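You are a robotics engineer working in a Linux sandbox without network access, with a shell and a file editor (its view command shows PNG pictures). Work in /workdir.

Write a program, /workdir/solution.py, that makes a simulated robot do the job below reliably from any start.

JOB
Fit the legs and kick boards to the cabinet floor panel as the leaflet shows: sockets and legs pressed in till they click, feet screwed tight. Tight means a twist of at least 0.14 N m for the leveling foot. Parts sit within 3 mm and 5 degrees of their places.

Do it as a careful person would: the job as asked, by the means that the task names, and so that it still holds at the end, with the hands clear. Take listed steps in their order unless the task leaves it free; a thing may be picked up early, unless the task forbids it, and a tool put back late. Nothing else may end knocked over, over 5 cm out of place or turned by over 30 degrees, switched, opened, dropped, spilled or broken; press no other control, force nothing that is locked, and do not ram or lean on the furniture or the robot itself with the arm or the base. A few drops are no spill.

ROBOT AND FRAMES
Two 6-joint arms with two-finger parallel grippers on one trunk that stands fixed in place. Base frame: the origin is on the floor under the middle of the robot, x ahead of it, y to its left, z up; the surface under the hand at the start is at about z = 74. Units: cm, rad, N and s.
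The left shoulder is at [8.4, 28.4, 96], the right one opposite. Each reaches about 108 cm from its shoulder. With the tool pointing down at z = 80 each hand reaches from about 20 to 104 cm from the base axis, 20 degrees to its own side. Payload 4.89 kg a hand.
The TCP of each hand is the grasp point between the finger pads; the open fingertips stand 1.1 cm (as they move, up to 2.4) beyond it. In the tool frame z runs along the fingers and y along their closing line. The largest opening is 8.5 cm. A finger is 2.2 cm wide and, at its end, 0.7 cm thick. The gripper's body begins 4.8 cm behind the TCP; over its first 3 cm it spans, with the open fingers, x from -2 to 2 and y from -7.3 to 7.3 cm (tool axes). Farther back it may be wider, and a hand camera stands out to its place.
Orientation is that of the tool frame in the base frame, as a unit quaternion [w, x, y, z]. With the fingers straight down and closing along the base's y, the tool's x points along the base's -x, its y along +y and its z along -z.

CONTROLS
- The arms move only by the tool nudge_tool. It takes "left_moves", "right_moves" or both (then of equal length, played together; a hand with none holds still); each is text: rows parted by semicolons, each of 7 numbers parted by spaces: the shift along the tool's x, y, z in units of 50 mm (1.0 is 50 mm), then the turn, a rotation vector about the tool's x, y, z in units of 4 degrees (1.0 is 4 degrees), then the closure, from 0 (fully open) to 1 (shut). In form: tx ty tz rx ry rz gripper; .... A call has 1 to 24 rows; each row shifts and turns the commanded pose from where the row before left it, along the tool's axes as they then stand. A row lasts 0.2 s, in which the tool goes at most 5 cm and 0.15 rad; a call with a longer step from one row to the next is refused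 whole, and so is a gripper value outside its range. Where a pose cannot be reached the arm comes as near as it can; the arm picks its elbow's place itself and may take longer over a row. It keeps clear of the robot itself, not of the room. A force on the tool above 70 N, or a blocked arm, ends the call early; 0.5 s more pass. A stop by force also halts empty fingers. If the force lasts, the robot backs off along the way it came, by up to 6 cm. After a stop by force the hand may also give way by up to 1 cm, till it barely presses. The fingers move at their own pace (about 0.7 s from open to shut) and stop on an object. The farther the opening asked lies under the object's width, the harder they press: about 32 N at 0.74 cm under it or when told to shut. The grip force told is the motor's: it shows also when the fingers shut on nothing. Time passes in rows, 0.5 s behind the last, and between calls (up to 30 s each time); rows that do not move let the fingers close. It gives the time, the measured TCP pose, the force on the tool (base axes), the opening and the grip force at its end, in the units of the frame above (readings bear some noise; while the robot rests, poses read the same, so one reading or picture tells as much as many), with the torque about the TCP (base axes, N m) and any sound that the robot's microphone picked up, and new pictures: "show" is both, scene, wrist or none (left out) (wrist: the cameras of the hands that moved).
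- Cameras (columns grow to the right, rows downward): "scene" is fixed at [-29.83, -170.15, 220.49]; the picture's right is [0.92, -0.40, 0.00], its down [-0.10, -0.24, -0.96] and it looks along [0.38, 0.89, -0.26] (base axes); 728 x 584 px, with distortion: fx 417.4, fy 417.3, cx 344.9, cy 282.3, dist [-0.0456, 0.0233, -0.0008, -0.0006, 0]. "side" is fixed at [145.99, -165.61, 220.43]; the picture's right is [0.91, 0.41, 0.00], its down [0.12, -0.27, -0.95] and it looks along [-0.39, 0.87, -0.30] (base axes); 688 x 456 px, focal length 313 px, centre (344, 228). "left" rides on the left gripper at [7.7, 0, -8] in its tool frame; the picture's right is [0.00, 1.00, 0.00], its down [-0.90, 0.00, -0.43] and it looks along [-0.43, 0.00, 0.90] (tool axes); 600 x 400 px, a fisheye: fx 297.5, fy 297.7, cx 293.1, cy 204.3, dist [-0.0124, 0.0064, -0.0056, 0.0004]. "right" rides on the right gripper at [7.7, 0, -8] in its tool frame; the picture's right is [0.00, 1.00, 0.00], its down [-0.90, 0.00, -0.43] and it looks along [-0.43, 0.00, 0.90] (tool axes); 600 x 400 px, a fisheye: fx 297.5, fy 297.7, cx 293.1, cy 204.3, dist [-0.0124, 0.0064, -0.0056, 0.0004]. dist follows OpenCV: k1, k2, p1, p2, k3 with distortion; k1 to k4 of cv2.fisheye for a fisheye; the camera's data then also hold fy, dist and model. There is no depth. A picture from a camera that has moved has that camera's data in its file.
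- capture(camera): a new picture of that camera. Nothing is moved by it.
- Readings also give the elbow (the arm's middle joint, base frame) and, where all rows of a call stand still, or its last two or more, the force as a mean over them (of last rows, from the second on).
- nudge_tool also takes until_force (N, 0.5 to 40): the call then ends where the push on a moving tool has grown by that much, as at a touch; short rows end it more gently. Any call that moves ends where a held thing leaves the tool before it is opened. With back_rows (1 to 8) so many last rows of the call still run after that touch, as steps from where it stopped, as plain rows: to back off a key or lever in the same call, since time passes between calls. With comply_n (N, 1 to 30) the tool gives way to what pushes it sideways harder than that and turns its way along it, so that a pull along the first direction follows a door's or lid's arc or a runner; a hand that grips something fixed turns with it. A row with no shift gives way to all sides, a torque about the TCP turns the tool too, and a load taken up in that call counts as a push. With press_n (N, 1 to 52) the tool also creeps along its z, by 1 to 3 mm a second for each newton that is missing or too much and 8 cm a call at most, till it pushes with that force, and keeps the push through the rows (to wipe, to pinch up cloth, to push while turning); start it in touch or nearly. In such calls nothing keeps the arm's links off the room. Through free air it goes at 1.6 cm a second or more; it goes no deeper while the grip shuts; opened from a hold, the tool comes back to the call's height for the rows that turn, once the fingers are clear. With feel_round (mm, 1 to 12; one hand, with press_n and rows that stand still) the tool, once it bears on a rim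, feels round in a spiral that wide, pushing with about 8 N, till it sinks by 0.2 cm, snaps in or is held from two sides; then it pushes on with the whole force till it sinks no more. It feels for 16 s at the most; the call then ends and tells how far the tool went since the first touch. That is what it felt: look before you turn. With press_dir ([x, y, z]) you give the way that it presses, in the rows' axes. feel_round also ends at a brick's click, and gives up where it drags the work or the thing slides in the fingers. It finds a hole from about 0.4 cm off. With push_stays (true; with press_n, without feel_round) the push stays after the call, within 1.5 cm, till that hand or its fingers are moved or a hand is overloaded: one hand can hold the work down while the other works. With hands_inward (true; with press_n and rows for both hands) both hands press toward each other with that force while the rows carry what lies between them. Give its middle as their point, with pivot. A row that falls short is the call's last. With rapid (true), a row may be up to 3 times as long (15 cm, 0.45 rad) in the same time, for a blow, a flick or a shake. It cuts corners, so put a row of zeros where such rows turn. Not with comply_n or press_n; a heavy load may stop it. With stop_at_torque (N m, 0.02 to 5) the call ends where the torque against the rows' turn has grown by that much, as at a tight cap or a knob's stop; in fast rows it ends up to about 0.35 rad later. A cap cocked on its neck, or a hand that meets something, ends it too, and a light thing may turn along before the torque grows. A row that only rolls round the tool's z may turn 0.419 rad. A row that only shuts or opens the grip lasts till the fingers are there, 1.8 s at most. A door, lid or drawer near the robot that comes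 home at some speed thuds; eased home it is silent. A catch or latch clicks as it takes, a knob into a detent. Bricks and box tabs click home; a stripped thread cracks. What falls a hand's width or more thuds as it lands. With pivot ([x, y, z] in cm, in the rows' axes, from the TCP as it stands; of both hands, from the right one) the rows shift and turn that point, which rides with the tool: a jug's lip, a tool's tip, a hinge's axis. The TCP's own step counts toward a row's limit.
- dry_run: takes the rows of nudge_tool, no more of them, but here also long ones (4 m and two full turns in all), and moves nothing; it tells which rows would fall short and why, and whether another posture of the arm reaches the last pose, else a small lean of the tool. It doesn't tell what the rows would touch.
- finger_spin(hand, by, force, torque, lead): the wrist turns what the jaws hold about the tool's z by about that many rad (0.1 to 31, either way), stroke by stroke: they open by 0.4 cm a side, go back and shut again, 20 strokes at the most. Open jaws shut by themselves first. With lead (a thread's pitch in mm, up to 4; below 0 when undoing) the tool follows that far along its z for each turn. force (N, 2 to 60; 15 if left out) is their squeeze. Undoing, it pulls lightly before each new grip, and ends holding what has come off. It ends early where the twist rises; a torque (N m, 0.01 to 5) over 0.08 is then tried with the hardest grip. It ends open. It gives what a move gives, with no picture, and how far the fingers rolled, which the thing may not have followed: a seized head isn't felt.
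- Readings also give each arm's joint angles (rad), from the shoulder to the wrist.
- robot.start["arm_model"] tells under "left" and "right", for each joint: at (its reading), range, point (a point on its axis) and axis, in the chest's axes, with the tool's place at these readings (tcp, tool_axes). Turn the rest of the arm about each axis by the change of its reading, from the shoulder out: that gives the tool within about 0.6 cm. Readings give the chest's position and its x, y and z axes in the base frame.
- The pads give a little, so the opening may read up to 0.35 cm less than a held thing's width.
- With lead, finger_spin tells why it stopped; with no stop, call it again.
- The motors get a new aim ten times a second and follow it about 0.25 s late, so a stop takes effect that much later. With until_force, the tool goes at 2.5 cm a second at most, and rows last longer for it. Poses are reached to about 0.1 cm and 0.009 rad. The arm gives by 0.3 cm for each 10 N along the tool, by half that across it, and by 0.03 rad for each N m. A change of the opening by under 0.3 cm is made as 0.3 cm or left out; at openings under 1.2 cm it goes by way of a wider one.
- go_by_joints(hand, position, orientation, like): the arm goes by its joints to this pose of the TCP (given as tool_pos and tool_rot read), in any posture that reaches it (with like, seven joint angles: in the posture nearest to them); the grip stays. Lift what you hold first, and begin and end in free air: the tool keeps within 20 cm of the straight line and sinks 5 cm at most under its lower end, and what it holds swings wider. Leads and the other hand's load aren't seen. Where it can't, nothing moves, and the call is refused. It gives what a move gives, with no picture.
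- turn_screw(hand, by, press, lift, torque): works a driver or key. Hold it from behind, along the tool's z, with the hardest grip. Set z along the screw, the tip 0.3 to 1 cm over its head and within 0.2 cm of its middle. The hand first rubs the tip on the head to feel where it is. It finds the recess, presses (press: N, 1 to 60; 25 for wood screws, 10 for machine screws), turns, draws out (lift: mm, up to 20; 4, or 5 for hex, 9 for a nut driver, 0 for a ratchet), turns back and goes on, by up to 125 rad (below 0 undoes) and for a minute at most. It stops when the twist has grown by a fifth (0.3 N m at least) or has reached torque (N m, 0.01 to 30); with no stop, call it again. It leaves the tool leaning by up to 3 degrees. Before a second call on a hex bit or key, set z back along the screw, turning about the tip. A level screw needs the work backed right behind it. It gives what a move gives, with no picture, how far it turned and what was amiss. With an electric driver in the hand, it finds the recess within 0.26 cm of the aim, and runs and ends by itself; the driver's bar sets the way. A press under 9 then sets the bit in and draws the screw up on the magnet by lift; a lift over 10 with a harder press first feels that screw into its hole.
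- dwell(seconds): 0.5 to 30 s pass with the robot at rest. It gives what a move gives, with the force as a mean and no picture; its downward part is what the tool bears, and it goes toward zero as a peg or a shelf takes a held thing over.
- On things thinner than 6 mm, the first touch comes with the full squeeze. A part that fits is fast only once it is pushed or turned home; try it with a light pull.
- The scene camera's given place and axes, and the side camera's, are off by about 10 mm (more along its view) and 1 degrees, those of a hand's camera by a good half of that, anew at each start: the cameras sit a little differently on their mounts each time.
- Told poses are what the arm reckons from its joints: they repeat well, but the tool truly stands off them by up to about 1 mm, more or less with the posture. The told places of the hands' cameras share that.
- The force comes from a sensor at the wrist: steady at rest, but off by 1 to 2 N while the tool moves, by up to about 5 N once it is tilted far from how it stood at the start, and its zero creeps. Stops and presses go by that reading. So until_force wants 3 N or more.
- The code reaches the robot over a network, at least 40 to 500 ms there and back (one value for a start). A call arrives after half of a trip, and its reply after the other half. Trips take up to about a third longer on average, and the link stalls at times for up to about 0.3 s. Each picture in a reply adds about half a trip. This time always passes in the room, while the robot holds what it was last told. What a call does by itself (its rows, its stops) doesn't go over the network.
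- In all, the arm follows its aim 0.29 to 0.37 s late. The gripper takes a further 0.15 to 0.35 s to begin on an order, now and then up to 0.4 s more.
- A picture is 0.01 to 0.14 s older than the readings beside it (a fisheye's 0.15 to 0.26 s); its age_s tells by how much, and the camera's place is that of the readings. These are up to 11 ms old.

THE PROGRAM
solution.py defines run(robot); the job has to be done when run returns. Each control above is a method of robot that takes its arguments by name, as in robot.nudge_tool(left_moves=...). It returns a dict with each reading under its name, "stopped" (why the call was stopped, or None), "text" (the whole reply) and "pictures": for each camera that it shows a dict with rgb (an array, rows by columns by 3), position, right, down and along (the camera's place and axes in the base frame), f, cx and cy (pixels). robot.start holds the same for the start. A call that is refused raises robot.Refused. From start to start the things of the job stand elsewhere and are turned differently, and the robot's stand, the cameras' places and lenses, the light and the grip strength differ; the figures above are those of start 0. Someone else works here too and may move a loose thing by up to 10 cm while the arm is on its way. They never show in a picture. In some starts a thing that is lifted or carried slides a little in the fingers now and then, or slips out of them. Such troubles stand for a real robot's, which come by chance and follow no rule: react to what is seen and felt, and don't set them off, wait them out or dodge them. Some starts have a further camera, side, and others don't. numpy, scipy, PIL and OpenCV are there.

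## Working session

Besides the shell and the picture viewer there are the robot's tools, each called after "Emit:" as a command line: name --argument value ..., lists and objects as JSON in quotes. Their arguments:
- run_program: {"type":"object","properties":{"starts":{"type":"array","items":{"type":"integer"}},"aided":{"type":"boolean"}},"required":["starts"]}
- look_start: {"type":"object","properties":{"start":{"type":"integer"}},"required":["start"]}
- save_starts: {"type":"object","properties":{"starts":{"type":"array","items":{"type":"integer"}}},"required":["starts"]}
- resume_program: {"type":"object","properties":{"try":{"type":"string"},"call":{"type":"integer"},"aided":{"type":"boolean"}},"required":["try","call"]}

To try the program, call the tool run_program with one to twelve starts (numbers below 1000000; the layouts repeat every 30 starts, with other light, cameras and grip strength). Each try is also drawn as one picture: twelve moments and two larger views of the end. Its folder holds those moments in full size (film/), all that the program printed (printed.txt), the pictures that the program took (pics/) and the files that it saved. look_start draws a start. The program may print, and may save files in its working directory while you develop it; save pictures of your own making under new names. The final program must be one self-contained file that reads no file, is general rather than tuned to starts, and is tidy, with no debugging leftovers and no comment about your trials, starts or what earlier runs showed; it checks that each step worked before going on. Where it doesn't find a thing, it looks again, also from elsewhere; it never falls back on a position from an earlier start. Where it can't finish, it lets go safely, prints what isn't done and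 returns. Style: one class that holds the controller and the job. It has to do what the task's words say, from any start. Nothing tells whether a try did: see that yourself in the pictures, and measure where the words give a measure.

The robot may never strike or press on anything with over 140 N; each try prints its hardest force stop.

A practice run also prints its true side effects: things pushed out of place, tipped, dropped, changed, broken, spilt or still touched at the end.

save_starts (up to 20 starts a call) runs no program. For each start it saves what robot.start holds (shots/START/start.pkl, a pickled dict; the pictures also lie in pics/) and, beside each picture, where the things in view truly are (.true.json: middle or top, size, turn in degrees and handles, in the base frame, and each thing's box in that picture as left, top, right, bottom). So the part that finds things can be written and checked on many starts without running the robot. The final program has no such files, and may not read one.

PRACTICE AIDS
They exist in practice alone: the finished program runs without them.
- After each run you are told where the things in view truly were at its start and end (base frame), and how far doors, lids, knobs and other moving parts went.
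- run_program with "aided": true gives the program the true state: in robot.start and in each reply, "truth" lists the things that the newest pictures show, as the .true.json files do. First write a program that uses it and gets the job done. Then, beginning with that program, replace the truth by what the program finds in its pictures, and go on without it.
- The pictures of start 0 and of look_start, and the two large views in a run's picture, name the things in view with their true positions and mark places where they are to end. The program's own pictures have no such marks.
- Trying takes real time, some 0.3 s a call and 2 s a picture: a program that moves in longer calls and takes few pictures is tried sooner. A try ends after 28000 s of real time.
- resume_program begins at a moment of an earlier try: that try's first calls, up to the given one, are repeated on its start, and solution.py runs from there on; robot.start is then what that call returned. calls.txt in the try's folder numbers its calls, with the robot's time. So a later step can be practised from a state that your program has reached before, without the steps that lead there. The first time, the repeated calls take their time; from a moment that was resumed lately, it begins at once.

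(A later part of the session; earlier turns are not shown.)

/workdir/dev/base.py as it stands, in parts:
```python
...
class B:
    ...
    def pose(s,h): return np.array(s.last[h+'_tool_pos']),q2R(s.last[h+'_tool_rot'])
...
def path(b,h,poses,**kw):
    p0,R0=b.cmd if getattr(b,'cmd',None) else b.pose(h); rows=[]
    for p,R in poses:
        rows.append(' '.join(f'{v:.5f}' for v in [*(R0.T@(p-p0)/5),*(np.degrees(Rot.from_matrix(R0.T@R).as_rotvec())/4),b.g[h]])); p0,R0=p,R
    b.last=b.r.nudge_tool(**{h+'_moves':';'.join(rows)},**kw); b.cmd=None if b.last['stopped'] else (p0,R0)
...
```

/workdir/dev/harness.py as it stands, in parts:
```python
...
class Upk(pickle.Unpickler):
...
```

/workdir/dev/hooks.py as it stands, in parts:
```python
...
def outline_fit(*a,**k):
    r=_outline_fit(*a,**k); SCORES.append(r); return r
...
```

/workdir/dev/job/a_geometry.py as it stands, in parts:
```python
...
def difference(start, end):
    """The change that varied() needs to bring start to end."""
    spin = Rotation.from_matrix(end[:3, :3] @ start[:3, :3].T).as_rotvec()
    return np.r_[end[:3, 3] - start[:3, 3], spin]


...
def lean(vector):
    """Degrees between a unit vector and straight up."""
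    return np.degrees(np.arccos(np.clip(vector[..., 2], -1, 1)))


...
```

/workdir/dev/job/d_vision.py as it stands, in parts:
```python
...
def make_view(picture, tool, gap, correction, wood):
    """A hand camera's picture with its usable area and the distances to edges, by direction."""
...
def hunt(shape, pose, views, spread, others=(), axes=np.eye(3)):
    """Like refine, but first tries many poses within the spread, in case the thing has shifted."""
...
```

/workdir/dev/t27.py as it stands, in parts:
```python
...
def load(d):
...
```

```bash
cd /workdir/dev; cat > t35.py <<'E'
from top import *
def samples(pat):
    out=[]
    for d in sorted(glob.glob(pat)):
        if not os.path.exists(d+'/held.pkl'): continue
        f=open(d+'/held.pkl','rb'); last=None
        while True:
            try: n,held,shot,cam,seen=Upk(f).load()
            except EOFError: break
            first=last is None or not np.allclose(last.origin,held.origin); last=held
            out.append(Record(d=d,n=n,held=held,shot=shot,cam=cam,seen=seen,first=first))
    return out
KEY={'front board':'front','side board':'side','connector':'connector','leg':'cabinet leg','socket':'socket','foot':'foot'}
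def truth(s,pose):
    T=[t for t in s.seen if KEY[s.held.shape.name] in t['name']]
    return min(T,key=lambda t:np.linalg.norm(pose[:3,3]-t['centre']))
if __name__=='__main__':
  for s in samples('../runs/019_*'):
    h=s.held
    if h.shape is not LEG or not s.first: continue
    tool=s.shot[1]; P=tool@h.pose
    if lean(P[:3,2])>10: continue
    v=make_view(*s.shot,s.cam.correction,s.cam.wood); t=truth(s,P)
    o=[]
    for sp in([.3,.08,.3,1,4,.6],[.12,.08,.12,1,1.5,.6]):
        q=hunt(LEG,P,[v],sp,axes=tool[:3,:3]); d=difference(P,q); o.append(f'{d[:3]@tool[:3,:3]} {np.degrees(d[3:]@tool[:3,:3])[1]:5.1f} {outline_fit(LEG,q,[v]):.2f}')
    print(s.d[-2:],s.n,f'lean {lean(-tool[:3,2]):.0f} src {lean(h.origin[:3,2]):.0f} true tilt',t['tilt'],'true d',(t['centre']-P[:3,3])@tool[:3,:3],'|',' | '.join(o))
E
python3 t35.py
```

```text
40 116 lean 10 src 0 true tilt 1 true d [-0.01 -0.09  0.12] | [-0.05 -0.08  0.1 ]   0.7 0.59 | [-0.03 -0.07  0.07]   0.5 0.59
40 138 lean 50 src 90 true tilt 0 true d [-0.05 -0.07  0.08] | [-0.08 -0.02  0.04]   0.2 0.55 | [-0.06 -0.02  0.02]  -0.2 0.53
40 161 lean 50 src 90 true tilt 1 true d [-0.09  0.03  0.1 ] | [-0.01  0.01 -0.05]  -2.2 0.68 | [-0.12  0.05  0.07]  -1.0 0.70
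40 184 lean 60 src 89 true tilt 1 true d [ 0.08 -0.    0.15] | [ 0.   -0.05  0.17]   1.0 0.66 | [ 0.   -0.05  0.16]   0.8 0.64
44 115 lean 10 src 0 true tilt 0 true d [-0.03 -0.12  0.06] | [-0.03 -0.08  0.1 ]   0.7 0.62 | [-0.02 -0.07  0.09]   0.6 0.63
44 135 lean 0 src 0 true tilt 0 true d [ 0.05 -0.    0.11] | [-0.1  -0.    0.11]   0.8 0.60 | [-0.08 -0.    0.09]   0.8 0.57
44 159 lean 50 src 90 true tilt 0 true d [0.04 0.05 0.09] | [-0.07 -0.01  0.06]   1.0 0.72 | [-0.06 -0.    0.06]   0.3 0.72
44 182 lean 60 src 91 true tilt 1 true d [-0.07 -0.09  0.16] | [-0.11 -0.05  0.18]   1.1 0.61 | [-0.1  -0.05  0.18]   1.0 0.61
46 112 lean 10 src 0 true tilt 1 true d [0.13 0.   0.06] | [ 0.02 -0.03 -0.01]   0.1 0.64 | [ 0.02 -0.03 -0.01]   0.1 0.63
46 128 lean 0 src 0 true tilt 0 true d [ 0.06 -0.03 -0.01] | [ 0.06 -0.01 -0.08]  -0.6 0.62 | [ 0.04 -0.01 -0.06]  -0.5 0.62
46 152 lean 60 src 90 true tilt 0 true d [ 0.12 -0.07  0.01] | [ 0.03 -0.04 -0.03]   1.8 0.70 | [ 0.02 -0.04 -0.01]   1.1 0.69
46 187 lean 50 src 89 true tilt 1 true d [0.04 0.02 0.1 ] | [-0.07  0.06  0.18]   0.8 0.70 | [-0.04  0.07  0.14]  -0.2 0.68
47 112 lean 20 src 0 true tilt 0 true d [ 0.08 -0.03 -0.02] | [-0.07  0.05 -0.06]  -0.2 0.66 | [-0.07  0.05 -0.05]  -0.1 0.67
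47 136 lean 60 src 89 true tilt 0 true d [ 0.06 -0.05  0.2 ] | [-0.03 -0.01 -0.03]  -2.7 0.68 | [-0.07  0.01  0.2 ]   0.2 0.76
47 159 lean 50 src 89 true tilt 1 true d [0.12 0.04 0.17] | [0.01 0.05 0.13]  -1.1 0.59 | [0.   0.05 0.11]  -0.7 0.54
47 183 lean 50 src 90 true tilt 1 true d [ 0.02 -0.04  0.1 ] | [ 0.04 -0.08 -0.06]  -2.8 0.70 | [-0.01 -0.07  0.04]  -0.9 0.68
49 115 lean 10 src 0 true tilt 1 true d [0.07 0.02 0.05] | [-0.07  0.01  0.07]   0.4 0.58 | [-0.1   0.03  0.1 ]   0.9 0.62
49 133 lean 1 src 0 true tilt 0 true d [ 0.06 -0.    0.07] | [ 0.01  0.03 -0.04]  -0.1 0.59 | [-0.    0.03 -0.03]  -0.1 0.63
49 156 lean 50 src 89 true tilt 1 true d [-0.06  0.03  0.07] | [-0.1   0.08  0.09]   0.7 0.63 | [-0.09  0.08  0.08]   0.2 0.63
49 181 lean 70 src 90 true tilt 0 true d [-0.12 -0.05  0.01] | [-0.05 -0.06 -0.04]   1.5 0.63 | [-0.05 -0.06 -0.03]   1.2 0.67
50 110 lean 10 src 1 true tilt 1 true d [ 0.13 -0.04  0.  ] | [-0.01 -0.02  0.03]   0.3 0.59 | [-0.01 -0.02  0.02]   0.3 0.58
50 134 lean 40 src 90 true tilt 1 true d [0.06 0.03 0.11] | [-0.08 -0.02  0.06]  -1.0 0.69 | [-0.06 -0.01  0.05]  -0.9 0.68
50 158 lean 50 src 89 true tilt 1 true d [0.01 0.04 0.06] | [-0.11  0.07  0.08]   0.9 0.59 | [-0.12  0.09  0.07]   2.4 0.60
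50 182 lean 50 src 89 true tilt 1 true d [ 0.15 -0.12  0.16] | [-0.01 -0.06  0.11]  -0.6 0.64 | [-0.01 -0.06  0.1 ]  -0.5 0.65
51 114 lean 10 src 1 true tilt 0 true d [-0.04 -0.02  0.04] | [-0.01 -0.07  0.04]   0.5 0.51 | [ 0.01 -0.07  0.01]   0.3 0.52
51 140 lean 40 src 90 true tilt 1 true d [0.04 0.01 0.11] | [-0.08 -0.12  0.14]   1.1 0.69 | [-0.06 -0.15  0.11]   1.0 0.69
51 327 lean 60 src 90 true tilt 0 true d [-0.16  0.    0.02] | [-0.04  0.03 -0.06]   2.6 0.66 | [-0.05  0.02 -0.05]   2.2 0.68
51 428 lean 60 src 89 true tilt 1 true d [ 0.02 -0.05  0.16] | [ 0.09 -0.06  0.08]   1.5 0.69 | [ 0.09 -0.06  0.09]   0.9 0.64
53 115 lean 20 src 0 true tilt 0 true d [0.15 0.04 0.05] | [ 0.02  0.02 -0.03]   0.6 0.69 | [ 0.01  0.02 -0.02]   0.5 0.67
53 136 lean 0 src 0 true tilt 1 true d [0.03 0.   0.07] | [-0.    0.02 -0.01]  -0.5 0.64 | [-0.    0.02 -0.01]  -0.5 0.64
53 155 lean 0 src 0 true tilt 0 true d [ 0.01 -0.03  0.11] | [-0.   -0.01 -0.01]  -0.5 0.56 | [-0.   -0.01 -0.01]  -0.5 0.56
53 180 lean 70 src 90 true tilt 0 true d [-0.16  0.03  0.08] | [-0.03  0.03  0.06]  -0.0 0.66 | [-0.02  0.03  0.05]   0.0 0.66
54 126 lean 40 src 90 true tilt 1 true d [ 0.09 -0.05  0.1 ] | [ 0.01 -0.1  -0.08]   1.0 0.77 | [ 0.02 -0.1  -0.08]   0.8 0.77
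54 152 lean 40 src 90 true tilt 1 true d [ 0.02 -0.04  0.11] | [ 0.06 -0.09 -0.  ]  -0.2 0.69 | [ 0.05 -0.09  0.01]   0.0 0.69
54 175 lean 70 src 91 true tilt 0 true d [ 0.19 -0.05  0.01] | [ 0.08 -0.04  0.02]   0.5 0.73 | [ 0.08 -0.04  0.03]   0.3 0.73
54 215 lean 50 src 90 true tilt 0 true d [ 0.04 -0.03  0.19] | [-0.05  0.01  0.13]  -0.5 0.66 | [-0.04  0.01  0.12]  -0.2 0.63
55 111 lean 11 src 1 true tilt 0 true d [0.07 0.06 0.02] | [-0.02  0.06 -0.02]   0.1 0.52 | [-0.02  0.06 -0.02]   0.1 0.52
55 129 lean 0 src 0 true tilt 0 true d [ 0.07 -0.04  0.01] | [-0.03 -0.01 -0.02]  -0.5 0.68 | [-0.03 -0.01 -0.02]  -0.5 0.68
55 154 lean 60 src 87 true tilt 3 true d [ 0.33 -0.12 -0.26] | [ 0.39 -0.06 -0.22]  -2.3 0.75 | [ 0.36 -0.06 -0.18]  -2.4 0.74
55 178 lean 60 src 90 true tilt 3 true d [ 0.06 -0.08  0.24] | [0.04 0.06 0.18]   3.4 0.71 | [0.03 0.05 0.18]   3.4 0.70
57 110 lean 20 src 1 true tilt 1 true d [ 0.27 -0.   -0.04] | [ 0.   -0.04 -0.04]   0.1 0.60 | [-0.   -0.04 -0.04]   0.1 0.61
57 135 lean 50 src 74 true tilt 2 true d [ 0.29 -0.04  0.16] | [0.05 0.01 0.27]  -0.7 0.64 | [0.06 0.01 0.25]  -1.1 0.64
57 160 lean 50 src 91 true tilt 1 true d [ 0.01 -0.06  0.07] | [-0.07 -0.03  0.13]   0.2 0.72 | [-0.06 -0.03  0.12]  -0.2 0.69
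57 184 lean 60 src 88 true tilt 2 true d [0.16 0.02 0.11] | [-0.09 -0.03  0.17]   1.9 0.71 | [-0.09 -0.03  0.17]   1.5 0.69
59 140 lean 10 src 0 true tilt 1 true d [-0.05 -0.04  0.1 ] | [-0.04 -0.04  0.07]   0.6 0.63 | [-0.03 -0.04  0.06]   0.5 0.62
59 164 lean 40 src 90 true tilt 0 true d [ 0.04 -0.04  0.1 ] | [ 0.01 -0.07  0.01]  -0.9 0.57 | [-0.01 -0.07  0.02]  -0.5 0.57
59 217 lean 50 src 89 true tilt 1 true d [-0.03  0.02  0.1 ] | [-0.01  0.02  0.05]   0.3 0.69 | [-0.01  0.02  0.04]  -0.0 0.67
59 241 lean 70 src 90 true tilt 1 true d [-0.12  0.08  0.05] | [-0.04  0.03  0.06]   1.4 0.75 | [-0.04  0.03  0.06]   1.4 0.76
```

```bash
cd /workdir; wc -c dev/job/*.py; ls runs | tail -30
```

```text
 7100 dev/job/a_geometry.py
 4654 dev/job/b_solids.py
 5035 dev/job/c_parts.py
10936 dev/job/d_vision.py
10252 dev/job/e_search.py
15002 dev/job/f_plan.py
41104 dev/job/g_job.py
94083 total
015_start43
016_start33
016_start35
016_start37
016_start42
016_start45
016_start48
016_start56
016_start58
017_start32
017_start34
017_start36
017_start38
017_start63
017_start72
017_start86
017_start88
018_start63
019_start40
019_start44
019_start46
019_start47
019_start49
019_start50
019_start51
019_start53
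019_start54
019_start55
019_start57
019_start59
```

```bash
cd /workdir; cat dev/job/g_job.py | head -c 29000
```

```text
# ------------------------------------------------------------------------------------ job

# Zones that the hands keep out of, from the panel's middle: other furniture stands beside the table.
KEEP_OUT = [box((-17, 70), (52, 110), (TABLE, 90)), box((15, 70), (58, 110), (90, 170)),
            box((-17, 70), (80, 110), (90, 170))]
NOT_YET_SEEN = [box((-30, 70), (-80, 80), (TABLE, 88)), box((20, 70), (-35, 35), (TABLE, 115))]
TABLE_TOP = box((52, 150), (-90, 90), (TABLE - 9, TABLE))
PARKED = {hand: frame((50, 45 * side, 108)) @ DOWN for hand, side in SIDE.items()}
OTHER_HAND = {"left": "right", "right": "left"}

# Where to look, from the panel's middle (ahead, to the hand's side), and from where (yaw, slant).
PANEL_VIEWS = ((0, 4, 75, 28), (0, 0, 0, 8), (0, 12, -85, 33))
SUPPLY_VIEWS = ((-15, 22, -35, 8), (12, 24, 0, 13), (0, 42, 0, 13), (3, 42, 80, 28), (-15, 34, 50, 12))
SUPPLIES = {"right": (RACK, (SIDE_BOARD, FRONT_BOARD), (LEG, CONNECTOR)), "left": (TRAY, (SOCKET, FOOT))}

# Offsets along and across the camera's view that are tried in turn when a part lands on a rim.
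OFFSETS = [(0, 0)] * 2 + [(sign * along, sign * across) for along, across in (
    (0.1, 0), (0, 0.08), (0.1, 0.08), (0.1, -0.08), (0.2, 0), (0, 0.17), (0.2, 0.1), (0.2, -0.1), (0.3, 0))
    for sign in (-1, 1)]
# The foot's thread in cm a turn; the twists in N m that count as tight, and as the end of the thread.
PITCH, TIGHT, HARD_STOP = 0.4, 0.23, 0.45
MOST_TROUBLES, MOST_TRIES = 25, 7


def make_steps():
    """The leaflet's steps. Each place has its pose on the panel, the height above it at which the
    part begins to enter, the force to try that with, and the height at which the hand lets go."""
    def spot(shape, pose, entry, probe, release=0.0):
        return Record(shape=shape, pose=pose, entry=entry, probe=probe, release=release,
                      part=None, done=False, tries=0)

    return [[spot(SOCKET, shift(x, y, 1.6), 1.2, 12) for x, y, _ in HOLES],
            [spot(LEG, shift(x, y, 5.6), 2.0, 5) for x, y, _ in HOLES],
            [spot(FRONT_BOARD, shift(-12.3, 1.335, 5.0) @ turn(Z, -90.0), 5.97, 3)],
            [spot(SIDE_BOARD, shift(1.36, -13.3, 5.0), 4.06, 3)],
            [spot(CONNECTOR, shift(-12.3, -13.3, 5.0), 8.16, 4, 4.0)],
            [spot(FOOT, shift(x, y, 9.9), 1.82, 5) for x, y, _ in HOLES]]


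def supplier(shape):
    """The hand on whose side parts of this shape are laid out."""
    return "left" if shape is SOCKET or shape is FOOT else "right"


class Assembler:
    """Drives one hand at a time, with the other parked. A step that fails raises RuntimeError."""

    def __init__(self, robot):
        self.robot, self.readings, self.sounds = robot, robot.start, ""
        self.hand, self.held, self.opening = "left", None, 8.5
        self.aim = self.tool()
        self.cameras = {hand: Record(correction=np.eye(4), wood=np.array([220.0, 193, 137])) for hand in SIDE}
        self.room, self.surveyed = shift(82, -8, 0), False
        self.fixed, self.loose, self.snags = {}, [], []
        self.steps = make_steps()
        self.spots = sum(self.steps, [])

    # What is known of the room

    @property
    def panel(self):
        return self.fixed["panel"]

    def fixtures(self):
        return [thing for thing in self.fixed.values() if thing.shape is not LEAFLET]

    def fitted(self, but=None):
        return [Record(shape=spot.shape, pose=self.panel.pose @ spot.part)
                for spot in self.spots if spot.part is not None and spot is not but]

    def solids(self, but=None):
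        """The solids of all known things but one, for telling what hides what."""
        things = [*self.fixed.values(), *self.loose, *self.fitted(but)]
        return [solid for solid in solids_of([thing for thing in things if thing is not but])
                if solid.half.min() > 0.02]

    def scene(self, hand, but=None):
        """What a hand has to keep clear of: the ground, all other things, and grips that failed."""
        side = -SIDE[hand]
        things = [box((30, 58), sorted((37 * side, 66 * side)), (104, 150))]
        things += posed(KEEP_OUT + ([] if self.surveyed else NOT_YET_SEEN), self.room)
        solids = self.solids(but)
        flat = [solid.half[:2].min() > 10 and solid.pose[2, 2] > 0.9 for solid in solids]
        return Record(ground=[TABLE_TOP] + [solid for solid, low in zip(solids, flat) if low],
                      things=things + [solid for solid, low in zip(solids, flat) if not low], snags=self.snags)

    def missing(self, shape):
        """How many parts of a shape are still needed and not known."""
        return (sum(spot.shape is shape and spot.part is None for spot in self.spots)
                - sum(thing.shape is shape for thing in self.loose))

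    def remember(self, shape, pose, score=1.0, inspected=False):
        """Adds a loose part. A leg's bore is the sum of the evidence for where its bore points."""
        self.loose.append(Record(shape=shape, pose=pose, score=score, inspected=inspected, doubted=False,
                                 bore=np.zeros(3)))
        return self.loose[-1]

    def update(self, thing, pose, views):
        """Notes the pose in which the views show a loose part, a leg with its bore end first."""
        if thing.shape is LEG:
            thing.bore += bore_evidence(pose, views, self.solids(thing)) * pose[:3, 2]
            pose = pose if thing.bore @ pose[:3, 2] >= 0 else unspun(LEG, pose @ DOWN)
        thing.pose = pose

    def forget(self, thing):
        self.loose = [other for other in self.loose if other is not thing]

    # Moving the hand

    def reading(self, name):
        return np.array(self.readings[f"{self.hand}_{name}"])

    def tool(self):
        return frame(self.reading("tool_pos"), Rotation.from_quat(np.roll(self.reading("tool_rot"), -1)).as_matrix())

    def bulk(self, but=None):
        """The opening, the scene and the load with which the hand moves now."""
        gap = self.held.width if self.held else self.opening
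        return gap, self.scene(self.hand, but), load_balls(self.held) if self.held else NO_LOAD

    def listen(self):
        """Notes the last call's sounds. After a pop, the top part of each stack counts as loose."""
        heard = "".join(line for line in self.readings["text"].splitlines() if line.startswith("heard"))
        self.sounds += heard
        if "pop" in heard:
            for stack in zip(self.steps[-1], self.steps[1], self.steps[0]):
                next((spot for spot in stack if spot.part is not None), stack[0]).done = False

    def follow(self, poses, settle=2, **stops):
        """Leads the commanded pose through poses, one a row. Tells whether nothing stopped it."""
        poses = [self.aim, *poses, *[poses[-1]] * settle]
        closure = 1 if self.held else np.clip(1 - self.opening / 8.5, 0, 1)
        steps = [difference(np.eye(4), inverse(before) @ after) for before, after in zip(poses, poses[1:])]
        rows = [" ".join(f"{number:.5f}" for number in (*step[:3] / 5, *np.degrees(step[3:]) / 4, closure))
                for step in steps]
        stopped = None
        while rows and not stopped:
            self.readings = self.robot.nudge_tool(**{f"{self.hand}_moves": ";".join(rows[:24])}, **stops)
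            rows, stopped = rows[24:], self.readings["stopped"]
            self.listen()
        self.aim = self.tool() if stopped else poses[-1]
        if self.held and self.reading("finger_gap") < self.held.width - 0.7:
            name, self.held = self.held.shape.name, None
            raise RuntimeError(f"the {name} is not in the fingers")
        return not stopped

    def glide(self, pose, step=2.0, **stops):
        """A straight move that begins without load on the tool."""
        self.aim = self.tool()
        return self.follow(between(self.aim, pose, step), **stops)

    def feel(self, pose, step=0.5, force=5.0):
        """A straight move that ends at a touch. Tells how far short of the pose it ended."""
        self.glide(pose, step, until_force=force)
        return apart(self.tool(), pose)[0]

    def sink(self, depth, force, step=0.1):
        """Lowers the tool by about depth, or till it bears down with the force."""
        return self.glide(pressing(raised(self.tool(), -depth), force), step, until_force=force)

    def set_opening(self, opening):
        self.held, self.opening = None, min(opening, 8.5)
        self.follow([self.aim], 0)

    def travel(self, pose, opening=None):
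        """Goes to a pose by a clear route, feeling its way down among the parts."""
        self.aim = self.tool()
        gap, scene, load = self.bulk()
        opening = self.opening if opening is None or self.held else opening
        stretches = plan_route(self.hand, self.aim, pose, gap if self.held else max(gap, opening), scene, load)
        if stretches is None:
            raise RuntimeError("there is no clear route")
        up, across, down = stretches
        high = (down[:, 2, 3] > 88) | (len(down) == 1)
        arrived = len(up) == 1 and apart(self.aim, up[0])[0] < 0.1 or self.follow(up, 0)
        self.opening = opening
        arrived = arrived and self.follow([*across, across[-1], *down[high]])
        if arrived and not high.all():
            arrived = self.feel(pose) < 0.5
        if not arrived or apart(self.tool(), pose)[0] > 1:
            raise RuntimeError("the hand was stopped on its way")

    def park(self):
        if apart(self.tool(), PARKED[self.hand])[0] > 1:
            self.travel(PARKED[self.hand])

    def use(self, hand):
        if hand != self.hand:
            self.park()
            self.hand = hand
            self.aim, self.opening = self.tool(), float(self.reading("finger_gap"))

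    # Looking

    def view(self, picture, tool, gap):
        camera = self.cameras[self.hand]
        return make_view(picture, tool, gap, camera.correction, camera.wood)

    def look(self):
        picture = self.robot.capture(camera=self.hand)["pictures"][self.hand]
        return self.view(picture, self.tool(), float(self.reading("finger_gap")))

    def look_at(self, target, distance, azimuth, slant, lowest=94):
        """A list with a view of the target from about that direction; empty if there is none."""
        gap, scene, load = self.bulk()
        pose = plan_view(self.hand, np.array(target), distance, azimuth, slant, lowest,
                         gap if self.held else 8.5, scene, load)
        if pose is None:
            return []
        self.travel(pose, 8.5)
        return [self.look()]

    def look_round(self, table, twist=0):
        side, views = SIDE[self.hand], []
        for entry in table:
            ahead, aside, yaw, slant = entry
            middle = self.panel.pose if entry in PANEL_VIEWS else self.room
            target = (*middle[:2, 3] + (ahead, side * aside), TABLE + 1)
            views += self.look_at(target, 31, 180 - side * (yaw + twist), slant + abs(twist) / 4)
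        return views

    def find_panel(self):
        self.use("right")
        views = []
        for target, azimuth in (((80, -8), 180), ((80, 12), 220), ((76, -28), 150), ((88, -5), 240)):
            views += self.look_at((*target, TABLE), 42, azimuth, 18)
            found = search(PANEL, views, ((62, -35), (102, 25)))
            if found and found[0].score > 0.45:
                self.fixed["panel"], self.room = found[0], shift(*found[0].pose[:2, 3], 0)
                return
        raise RuntimeError("the floor panel is not found")

    def calibrate_camera(self):
        """Finds how the hand's camera sits on its mount; gives the views that this took."""
        camera, views = self.cameras[self.hand], []
        for twist in (0, 30, -30):
            views += self.look_round(PANEL_VIEWS, twist)
            fit = calibrate(views, self.panel.pose) or (twist and calibrate(views[-3:], self.panel.pose))
            if fit:
                camera.correction, self.panel.pose = fit
                camera.wood = wood_colour([self.view(*view.shot) for view in views], self.panel.pose)
                return [self.view(*view.shot) for view in views]
        raise RuntimeError(f"the {self.hand} camera does not find the panel's holes")

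    def supply_area(self, hand, wide=False):
        """The low and high corner of the hand's side of the table; if wide, with the panel's place."""
        corners = self.room[:2, 3] + np.array([(-32, -22 if wide else 8), (32, 62 + 6 * wide)]) * (1, SIDE[hand])
        return corners.min(0), corners.max(0)

    def find_fixed(self, shape, views, area):
        found = search(shape, views, area)
        if found and found[0].score > 0.2:
            self.fixed[shape.name] = found[0]
        if shape.name not in self.fixed:
            raise RuntimeError(f"the {shape.name} is not found")

    def find_parts(self, shapes, views, area):
        """Adds to the loose parts those of these shapes that are missing and show in the views."""
        counts = {shape.name: self.missing(shape) for shape in shapes}
        found, known = [], self.loose + self.fitted()
        for shape in shapes:
            if counts[shape.name]:
                others = self.solids() + solids_of(distinct(found, counts, 0.52, known))
                found += search(shape, views, area, self.fixtures(), others, counts[shape.name])
        for thing in distinct(found, counts, 0.3, known):
            self.update(self.remember(thing.shape, thing.pose, thing.score), thing.pose, views)

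    def inspect(self, thing):
        """Looks closely at a loose part from two sides or more. Tells whether it is there; if not, forgets it."""
        shape, others, views = thing.shape, self.solids(thing), []
        lying = 25 < lean(thing.pose[:3, 2]) < 155 and shape.size < 6
        azimuths = heading(thing.pose[:3, 2]) + np.array([0, 180]) if lying else np.array([120, 240])
        thing.inspected = False
        for twist, slant in ((0, 38), (70, 38), (10, 58)):
            middle = thing.pose[:3, 3]
            for azimuth in azimuths + twist:
                views += self.look_at(middle, 14 + shape.size, azimuth, slant, 88)
            found = search(shape, views, (middle[:2] - 3.5, middle[:2] + 3.5), self.fixtures(), others)
            kept = rated(shape, settle(shape, thing.pose, views, self.fixtures(), others), views, others)
            best = max([kept, *found], key=lambda fit: fit.score)
            if best.score > 0.45 or outline_fit(shape, best.pose, views, others) > 0.65:
                self.update(thing, best.pose, views)
                thing.score, thing.inspected = best.score, True
                if shape is not LEG or np.linalg.norm(thing.bore) > 0.4:
                    break
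        if not thing.inspected:
            self.forget(thing)
        return thing.inspected

    def survey(self, views, twist, wide=False):
        """Finds anew the holder on the hand's side and the parts that belong there."""
        holder, *groups = SUPPLIES[self.hand]
        views = views + self.look_round(SUPPLY_VIEWS, twist)
        area, middle = self.supply_area(self.hand), self.room[:2, 3]
        self.find_fixed(holder, views, (area[0] + 11 - 8 * wide, area[1] - 11 + 8 * wide))
        if "leaflet" not in self.fixed:
            self.find_fixed(LEAFLET, views, (middle + (18, -25), middle + (45, 25)))
            self.fixed["leaflet"].pose = slid_sideways(self.fixed["leaflet"], views)
        self.loose = [thing for thing in self.loose if supplier(thing.shape) != self.hand]
        for group in groups:
            self.find_parts(group, views, self.supply_area(self.hand, wide))

    def confirm_parts(self, things=()):
        """Inspects these parts, or else those that were not seen clearly."""
        for thing in things or [thing for thing in self.loose if thing.score < 0.5]:
            if not thing.inspected:
                self.use("left" if thing.pose[1, 3] > self.panel.pose[1, 3] else "right")
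                self.inspect(thing)

    def find_missing(self, twist):
        """Looks from more directions, at last also across the table, while parts are missing."""
        self.confirm_parts()
        for more, across in ((50, False), (-50, False), (0, True)):
            for side, (_, *groups) in SUPPLIES.items():
                if any(self.missing(shape) for shape in sum(groups, ())):
                    self.use(OTHER_HAND[side] if across else side)
                    views = self.look_round(PANEL_VIEWS + SUPPLY_VIEWS, twist + more)
                    for group in groups:
                        self.find_parts(group, views, self.supply_area(self.hand, wide=True))
                    self.confirm_parts()

    def find_things(self, twist):
        self.find_panel()
        for hand in ("right", "left"):
            self.use(hand)
            self.survey(self.calibrate_camera(), twist)
        self.surveyed = True
        self.find_missing(twist)

    def look_again(self, shape, twist):
        """Surveys the panel and a shape's side of the table, where things are not as they were."""
        self.use(supplier(shape))
        views = self.look_round(PANEL_VIEWS, twist)
        self.sight_panel(views, wide=True)
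        self.survey(views, twist, wide=True)
        self.find_missing(twist)

    def assembly(self):
        """The panel with what is fitted to it, as one shape."""
        parts = [(PANEL, np.eye(4))] + [(spot.shape, spot.part) for spot in self.spots if spot.done]
        whole = Record(**vars(PANEL))
        whole.solids = [solid for shape, pose in parts for solid in posed(shape.solids, pose)]
        order = np.random.default_rng(0).permutation(sum(len(shape.points) for shape, _ in parts))
        whole.points = np.concatenate([place(pose, shape.points) for shape, pose in parts])[order]
        whole.along, whole.normal = (np.concatenate([getattr(shape, name) @ pose[:3, :3].T for shape, pose in parts])[order]
                                     for name in ("along", "normal"))
        return whole

    def held_solids(self):
        return posed(self.held.shape.solids, self.tool() @ self.held.pose) if self.held else []

    def sight_panel(self, views, wide=False):
        """Brings the panel's pose up to date; tells whether it was seen."""
        whole, others = self.assembly(), solids_of(self.loose) + self.held_solids()
        starts = [self.panel.pose]
        if wide:
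            middle = self.panel.pose[:2, 3]
            starts += [thing.pose for thing in search(PANEL, views, (middle - 12, middle + 12))[:2]
                       if apart(thing.pose, self.panel.pose)[1] < 60]
        poses = [hunt(whole, start, views, [0.3, 0.3, 0.1, 0.15, 0.15, 1.2], others) for start in starts]
        score, pose = max(((outline_fit(whole, pose, views, others), pose) for pose in poses), key=lambda fit: fit[0])
        if score > 0.45:
            self.panel.pose = pose
        return score > 0.45

    def relocate_panel(self):
        """Looks for the panel from several sides, in case it was moved."""
        if not any(self.sight_panel(self.look_round(PANEL_VIEWS, twist), wide=True) for twist in (0, 35, -35)):
            raise RuntimeError("the floor panel is not found again")

    def sight_held(self, view):
        """Measures how the part lies in the fingers; tells whether that is about as it was thought."""
        held, tool = self.held, self.tool()
        pads = shift(0, 0, fingertip(held.width) - 0.8)

        def fit(swing, slide, tilt, doubt):
            start = tool @ pads @ turn(Y, swing) @ inverse(pads) @ held.pose
            pose = hunt(held.shape, start, [view], [slide, 0.08, slide, 1.0, tilt, 0.6], axes=tool[:3, :3])
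            return Record(pose=pose, swing=swing, score=outline_fit(held.shape, pose, [view]) - doubt)

        fits = [fit(0.0, 0.3, 4, 0), fit(0.0, 0.8, 12, 0.03)]
        if max(fits[0].score, fits[1].score) < 0.42:
            fits += [fit(swing, 0.8, 12, 0.1) for swing in np.arange(30.0, 360, 30)]
        best = max(fits, key=lambda fit: fit.score)
        if best.score > 0.35:
            held.pose = inverse(tool) @ best.pose
        return best.score > 0.35 and not best.swing

    def sight_part(self, spot, views):
        """Measures how a part stands at its place; tells whether it is there."""
        shape, others = spot.shape, self.solids(spot)
        goal = self.panel.pose @ spot.pose
        poses = [refine(shape, raised(goal, height), views, [0.15, 0.15, 0.4, 1.5, 1.5, 1], others)
                 for height in np.arange(0, spot.entry, 0.6)]
        score, pose = max(((agreement(shape, pose, views, others), pose) for pose in poses), key=lambda fit: fit[0])
        spot.part = inverse(self.panel.pose) @ pose if score > 0.4 else None
        return score > 0.4

    # Taking and leaving parts

    def best_plan(self, things, target, limit=25.0):
        best = None
        for margin in (2.0, 1.0):
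            for hand, thing in product((self.hand, OTHER_HAND[self.hand]), things):
                extra = (hand != self.hand) * 0.6 + (2 - margin)
                now = self.tool() if hand == self.hand else PARKED[hand]
                plan = plan_transfer(hand, now, thing, target, self.scene(hand, thing), margin, limit - extra)
                if plan:
                    best, limit = plan, plan.cost + extra
            if limit < 5:
                break
        return best

    def stopovers(self, spot):
        """Where a part can be set down on its way to the spot, with the costs of going on from there."""
        shape, goal = spot.shape, self.panel.pose @ spot.pose
        poses = resting_places(shape, self.fixtures(), self.scene(self.hand))
        onward = np.min([(least_costs(hand, shape, poses) + least_costs(hand, shape, goal[None])
                          + shape.grips.unhandy).min(1) for hand in SIDE], 0)
        return Record(poses=poses, costs=np.minimum(onward, 12) + 4, final=False, rise=LIFT)

    def candidates(self, shape):
        """The loose parts of a shape, upright ones first; but only those on the panel, if there are any."""
        things = sorted((thing for thing in self.loose if thing.shape is shape), key=lambda thing: lean(thing.pose[:3, 2]))
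        return [thing for thing in things if ground([self.panel], thing.pose[None, :3, 3])[0] > TABLE] or things

    def choose(self, spot):
        """The best way to bring a loose part to the spot, or else to a better position for that."""
        things, goal = self.candidates(spot.shape), raised(self.panel.pose @ spot.pose, spot.release)
        direct = self.best_plan(things, Record(poses=goal[None], costs=np.zeros(1), final=True,
                                               rise=spot.entry - spot.release + 2.5))
        if direct and direct.cost < 9:
            return direct
        return self.best_plan(things, self.stopovers(spot), direct.cost if direct else 35.0) or direct

    def take(self, plan):
        """Grips a part after a last look. Tells whether it did; if not, the plan is out of date."""
        thing, shape, expected = plan.thing, plan.thing.shape, plan.thing.pose
        self.use(plan.hand)
        self.travel(plan.pick @ shift(0, 0, -STAND_OFF), plan.opening)
        views, others = [self.look()], self.solids(thing)
        pose = hunt(shape, expected, views, [0.4, 0.4, 0.08, 1.5, 1.5, 4], others)
        if outline_fit(shape, pose, views, others) > 0.42:
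            self.update(thing, pose, views)
        elif not thing.doubted:
            thing.doubted = True
            if not self.inspect(thing):
                raise RuntimeError(f"the {shape.name} is not where it was")
            return False
        distance, degrees = apart(expected, thing.pose)
        if distance > 0.6 or degrees > 8:
            return False
        tool = thing.pose @ inverse(expected) @ plan.pick
        self.snags.append(tool)
        self.glide(tool @ shift(0, 0, 1 - STAND_OFF))
        if self.feel(tool) > 0.3:
            raise RuntimeError(f"the fingers met something beside the {shape.name}")
        self.forget(thing)
        self.held = Record(shape=shape, pose=inverse(self.tool()) @ thing.pose, width=plan.width,
                           opening=plan.opening, origin=thing.pose, entered=False)
        self.follow([self.aim], 1)
        if self.reading("finger_gap") > plan.width + 0.5:
            self.set_opening(plan.opening)
            raise RuntimeError(f"the {shape.name} is gripped askew")
        self.snags.pop()
        return True

    def let_go(self):
        self.aim = self.tool()
        self.set_opening(self.held.opening if self.held else self.opening)
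        self.glide(self.tool() @ shift(0, 0, -STAND_OFF), 1.0)

    def put_down(self, goal):
        """Sets the held part down in a resting pose."""
        held = self.held
        self.travel(raised(goal, 3) @ inverse(held.pose))
        self.sight_held(self.look())
        self.glide(raised(goal, 1.5) @ inverse(held.pose))
        self.feel(raised(goal, -0.3) @ inverse(held.pose), 0.15, 3.0)
        self.remember(held.shape, goal, inspected=lean(goal[:3, 2]) < 5).bore += 0.2 * goal[:3, 2]
        self.let_go()

    def put_aside(self):
        """Sets the held part down at the handiest free place, or else where it came from."""
        held = self.held
        self.glide(raised(self.tool(), 2))
        self.relocate_panel()
        goals = resting_places(held.shape, self.fixtures(), self.scene(self.hand))
        goals = (goals[:, None] @ held.shape.twins).reshape(-1, 4, 4)
        tools = goals @ inverse(held.pose)
        costs = (handling_costs(self.hand, tools, held.width, held.opening, LIFT, self.scene(self.hand))
                 + roll_costs(self.hand, self.tool()[None], tools)[0])
        self.put_down(goals[costs.argmin()] if np.isfinite(costs).any() else held.origin)

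    def drag(self, things):
        """Slides one of the things out of its tight place, under the shut fingertips."""
        for thing, hand in product(things, (self.hand, OTHER_HAND[self.hand])):
            way = plan_drag(hand, thing, self.scene(hand, thing), self.fixtures())
            if way is not None:
                tool, offset = way
                self.use(hand)
                self.travel(raised(tool, LIFT), 0.0)
                self.snags.append(tool)
                self.feel(raised(tool, -0.6), 0.2, 4.0)
                start = self.tool()
                self.follow([pressing(start, 10)])
                self.follow(between(self.aim, moved(self.aim, offset), 0.5), until_force=15)
                thing.pose, thing.inspected = moved(thing.pose, (self.tool() - start)[:3, 3] * (1, 1, 0)), False
                self.glide(raised(self.tool(), LIFT), 1.0)
                return self.inspect(thing)
        raise RuntimeError(f"no {things[0].shape.name} can be gripped where it lies")

    def fetch(self, spot):
        """Ends with a part for the spot in the hand; gives the pose in which it is to go there."""
        for _ in range(12):
            things = self.candidates(spot.shape)
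            if not things:
                raise RuntimeError(f"no {spot.shape.name} is found")
            plan = self.choose(spot)
            if plan is None and not all(thing.inspected for thing in things):
                self.confirm_parts(things)
            elif plan is None:
                self.drag(things)
            elif not plan.thing.inspected and (lean(plan.thing.pose[:3, 2]) > 40 or spot.shape is CONNECTOR):
                self.use(plan.hand)
                self.inspect(plan.thing)
            elif self.take(plan):
                self.glide(raised(self.tool(), LIFT), 0.6)
                if plan.final:
                    return raised(plan.goal, -spot.release)
                self.put_down(plan.goal)
        raise RuntimeError(f"the {spot.shape.name} cannot be taken")

    # Fitting parts

    def hover(self, spot, goal):
        """Holds the part beside its place, where the camera shows both; gives that view."""
        tool = goal @ inverse(self.held.pose)
        away = -goal[:3, 1] if spot.shape.size > 6 else -unit(tool[:3, 0] * (1, 1, 0))
        poses = np.array([moved(tool, aside * away + (spot.entry + height) * Z)
                          for aside in (4.5, 3, -4.5, 0) for height in (2.5, 4.5)])
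        free = (leeway(self.hand, poses, *self.bulk()) > [1, 1, 0.03]).all(-1)
        self.travel(poses[free.argmax() if free.any() else -2])
        return self.look()

    def aim_by_sight(self, spot, goal):
        """Measures the held part and the panel; gives the pose that the part has to reach."""
        on_panel = inverse(self.panel.pose) @ goal
        view = self.hover(spot, goal)
        if not self.sight_held(view):
            raise RuntimeError(f"the {spot.shape.name} lies badly in the fingers")
        if not self.sight_panel([view]):
            self.relocate_panel()
            view = self.hover(spot, self.panel.pose @ on_panel)
            self.sight_held(view)
            self.sigh
```

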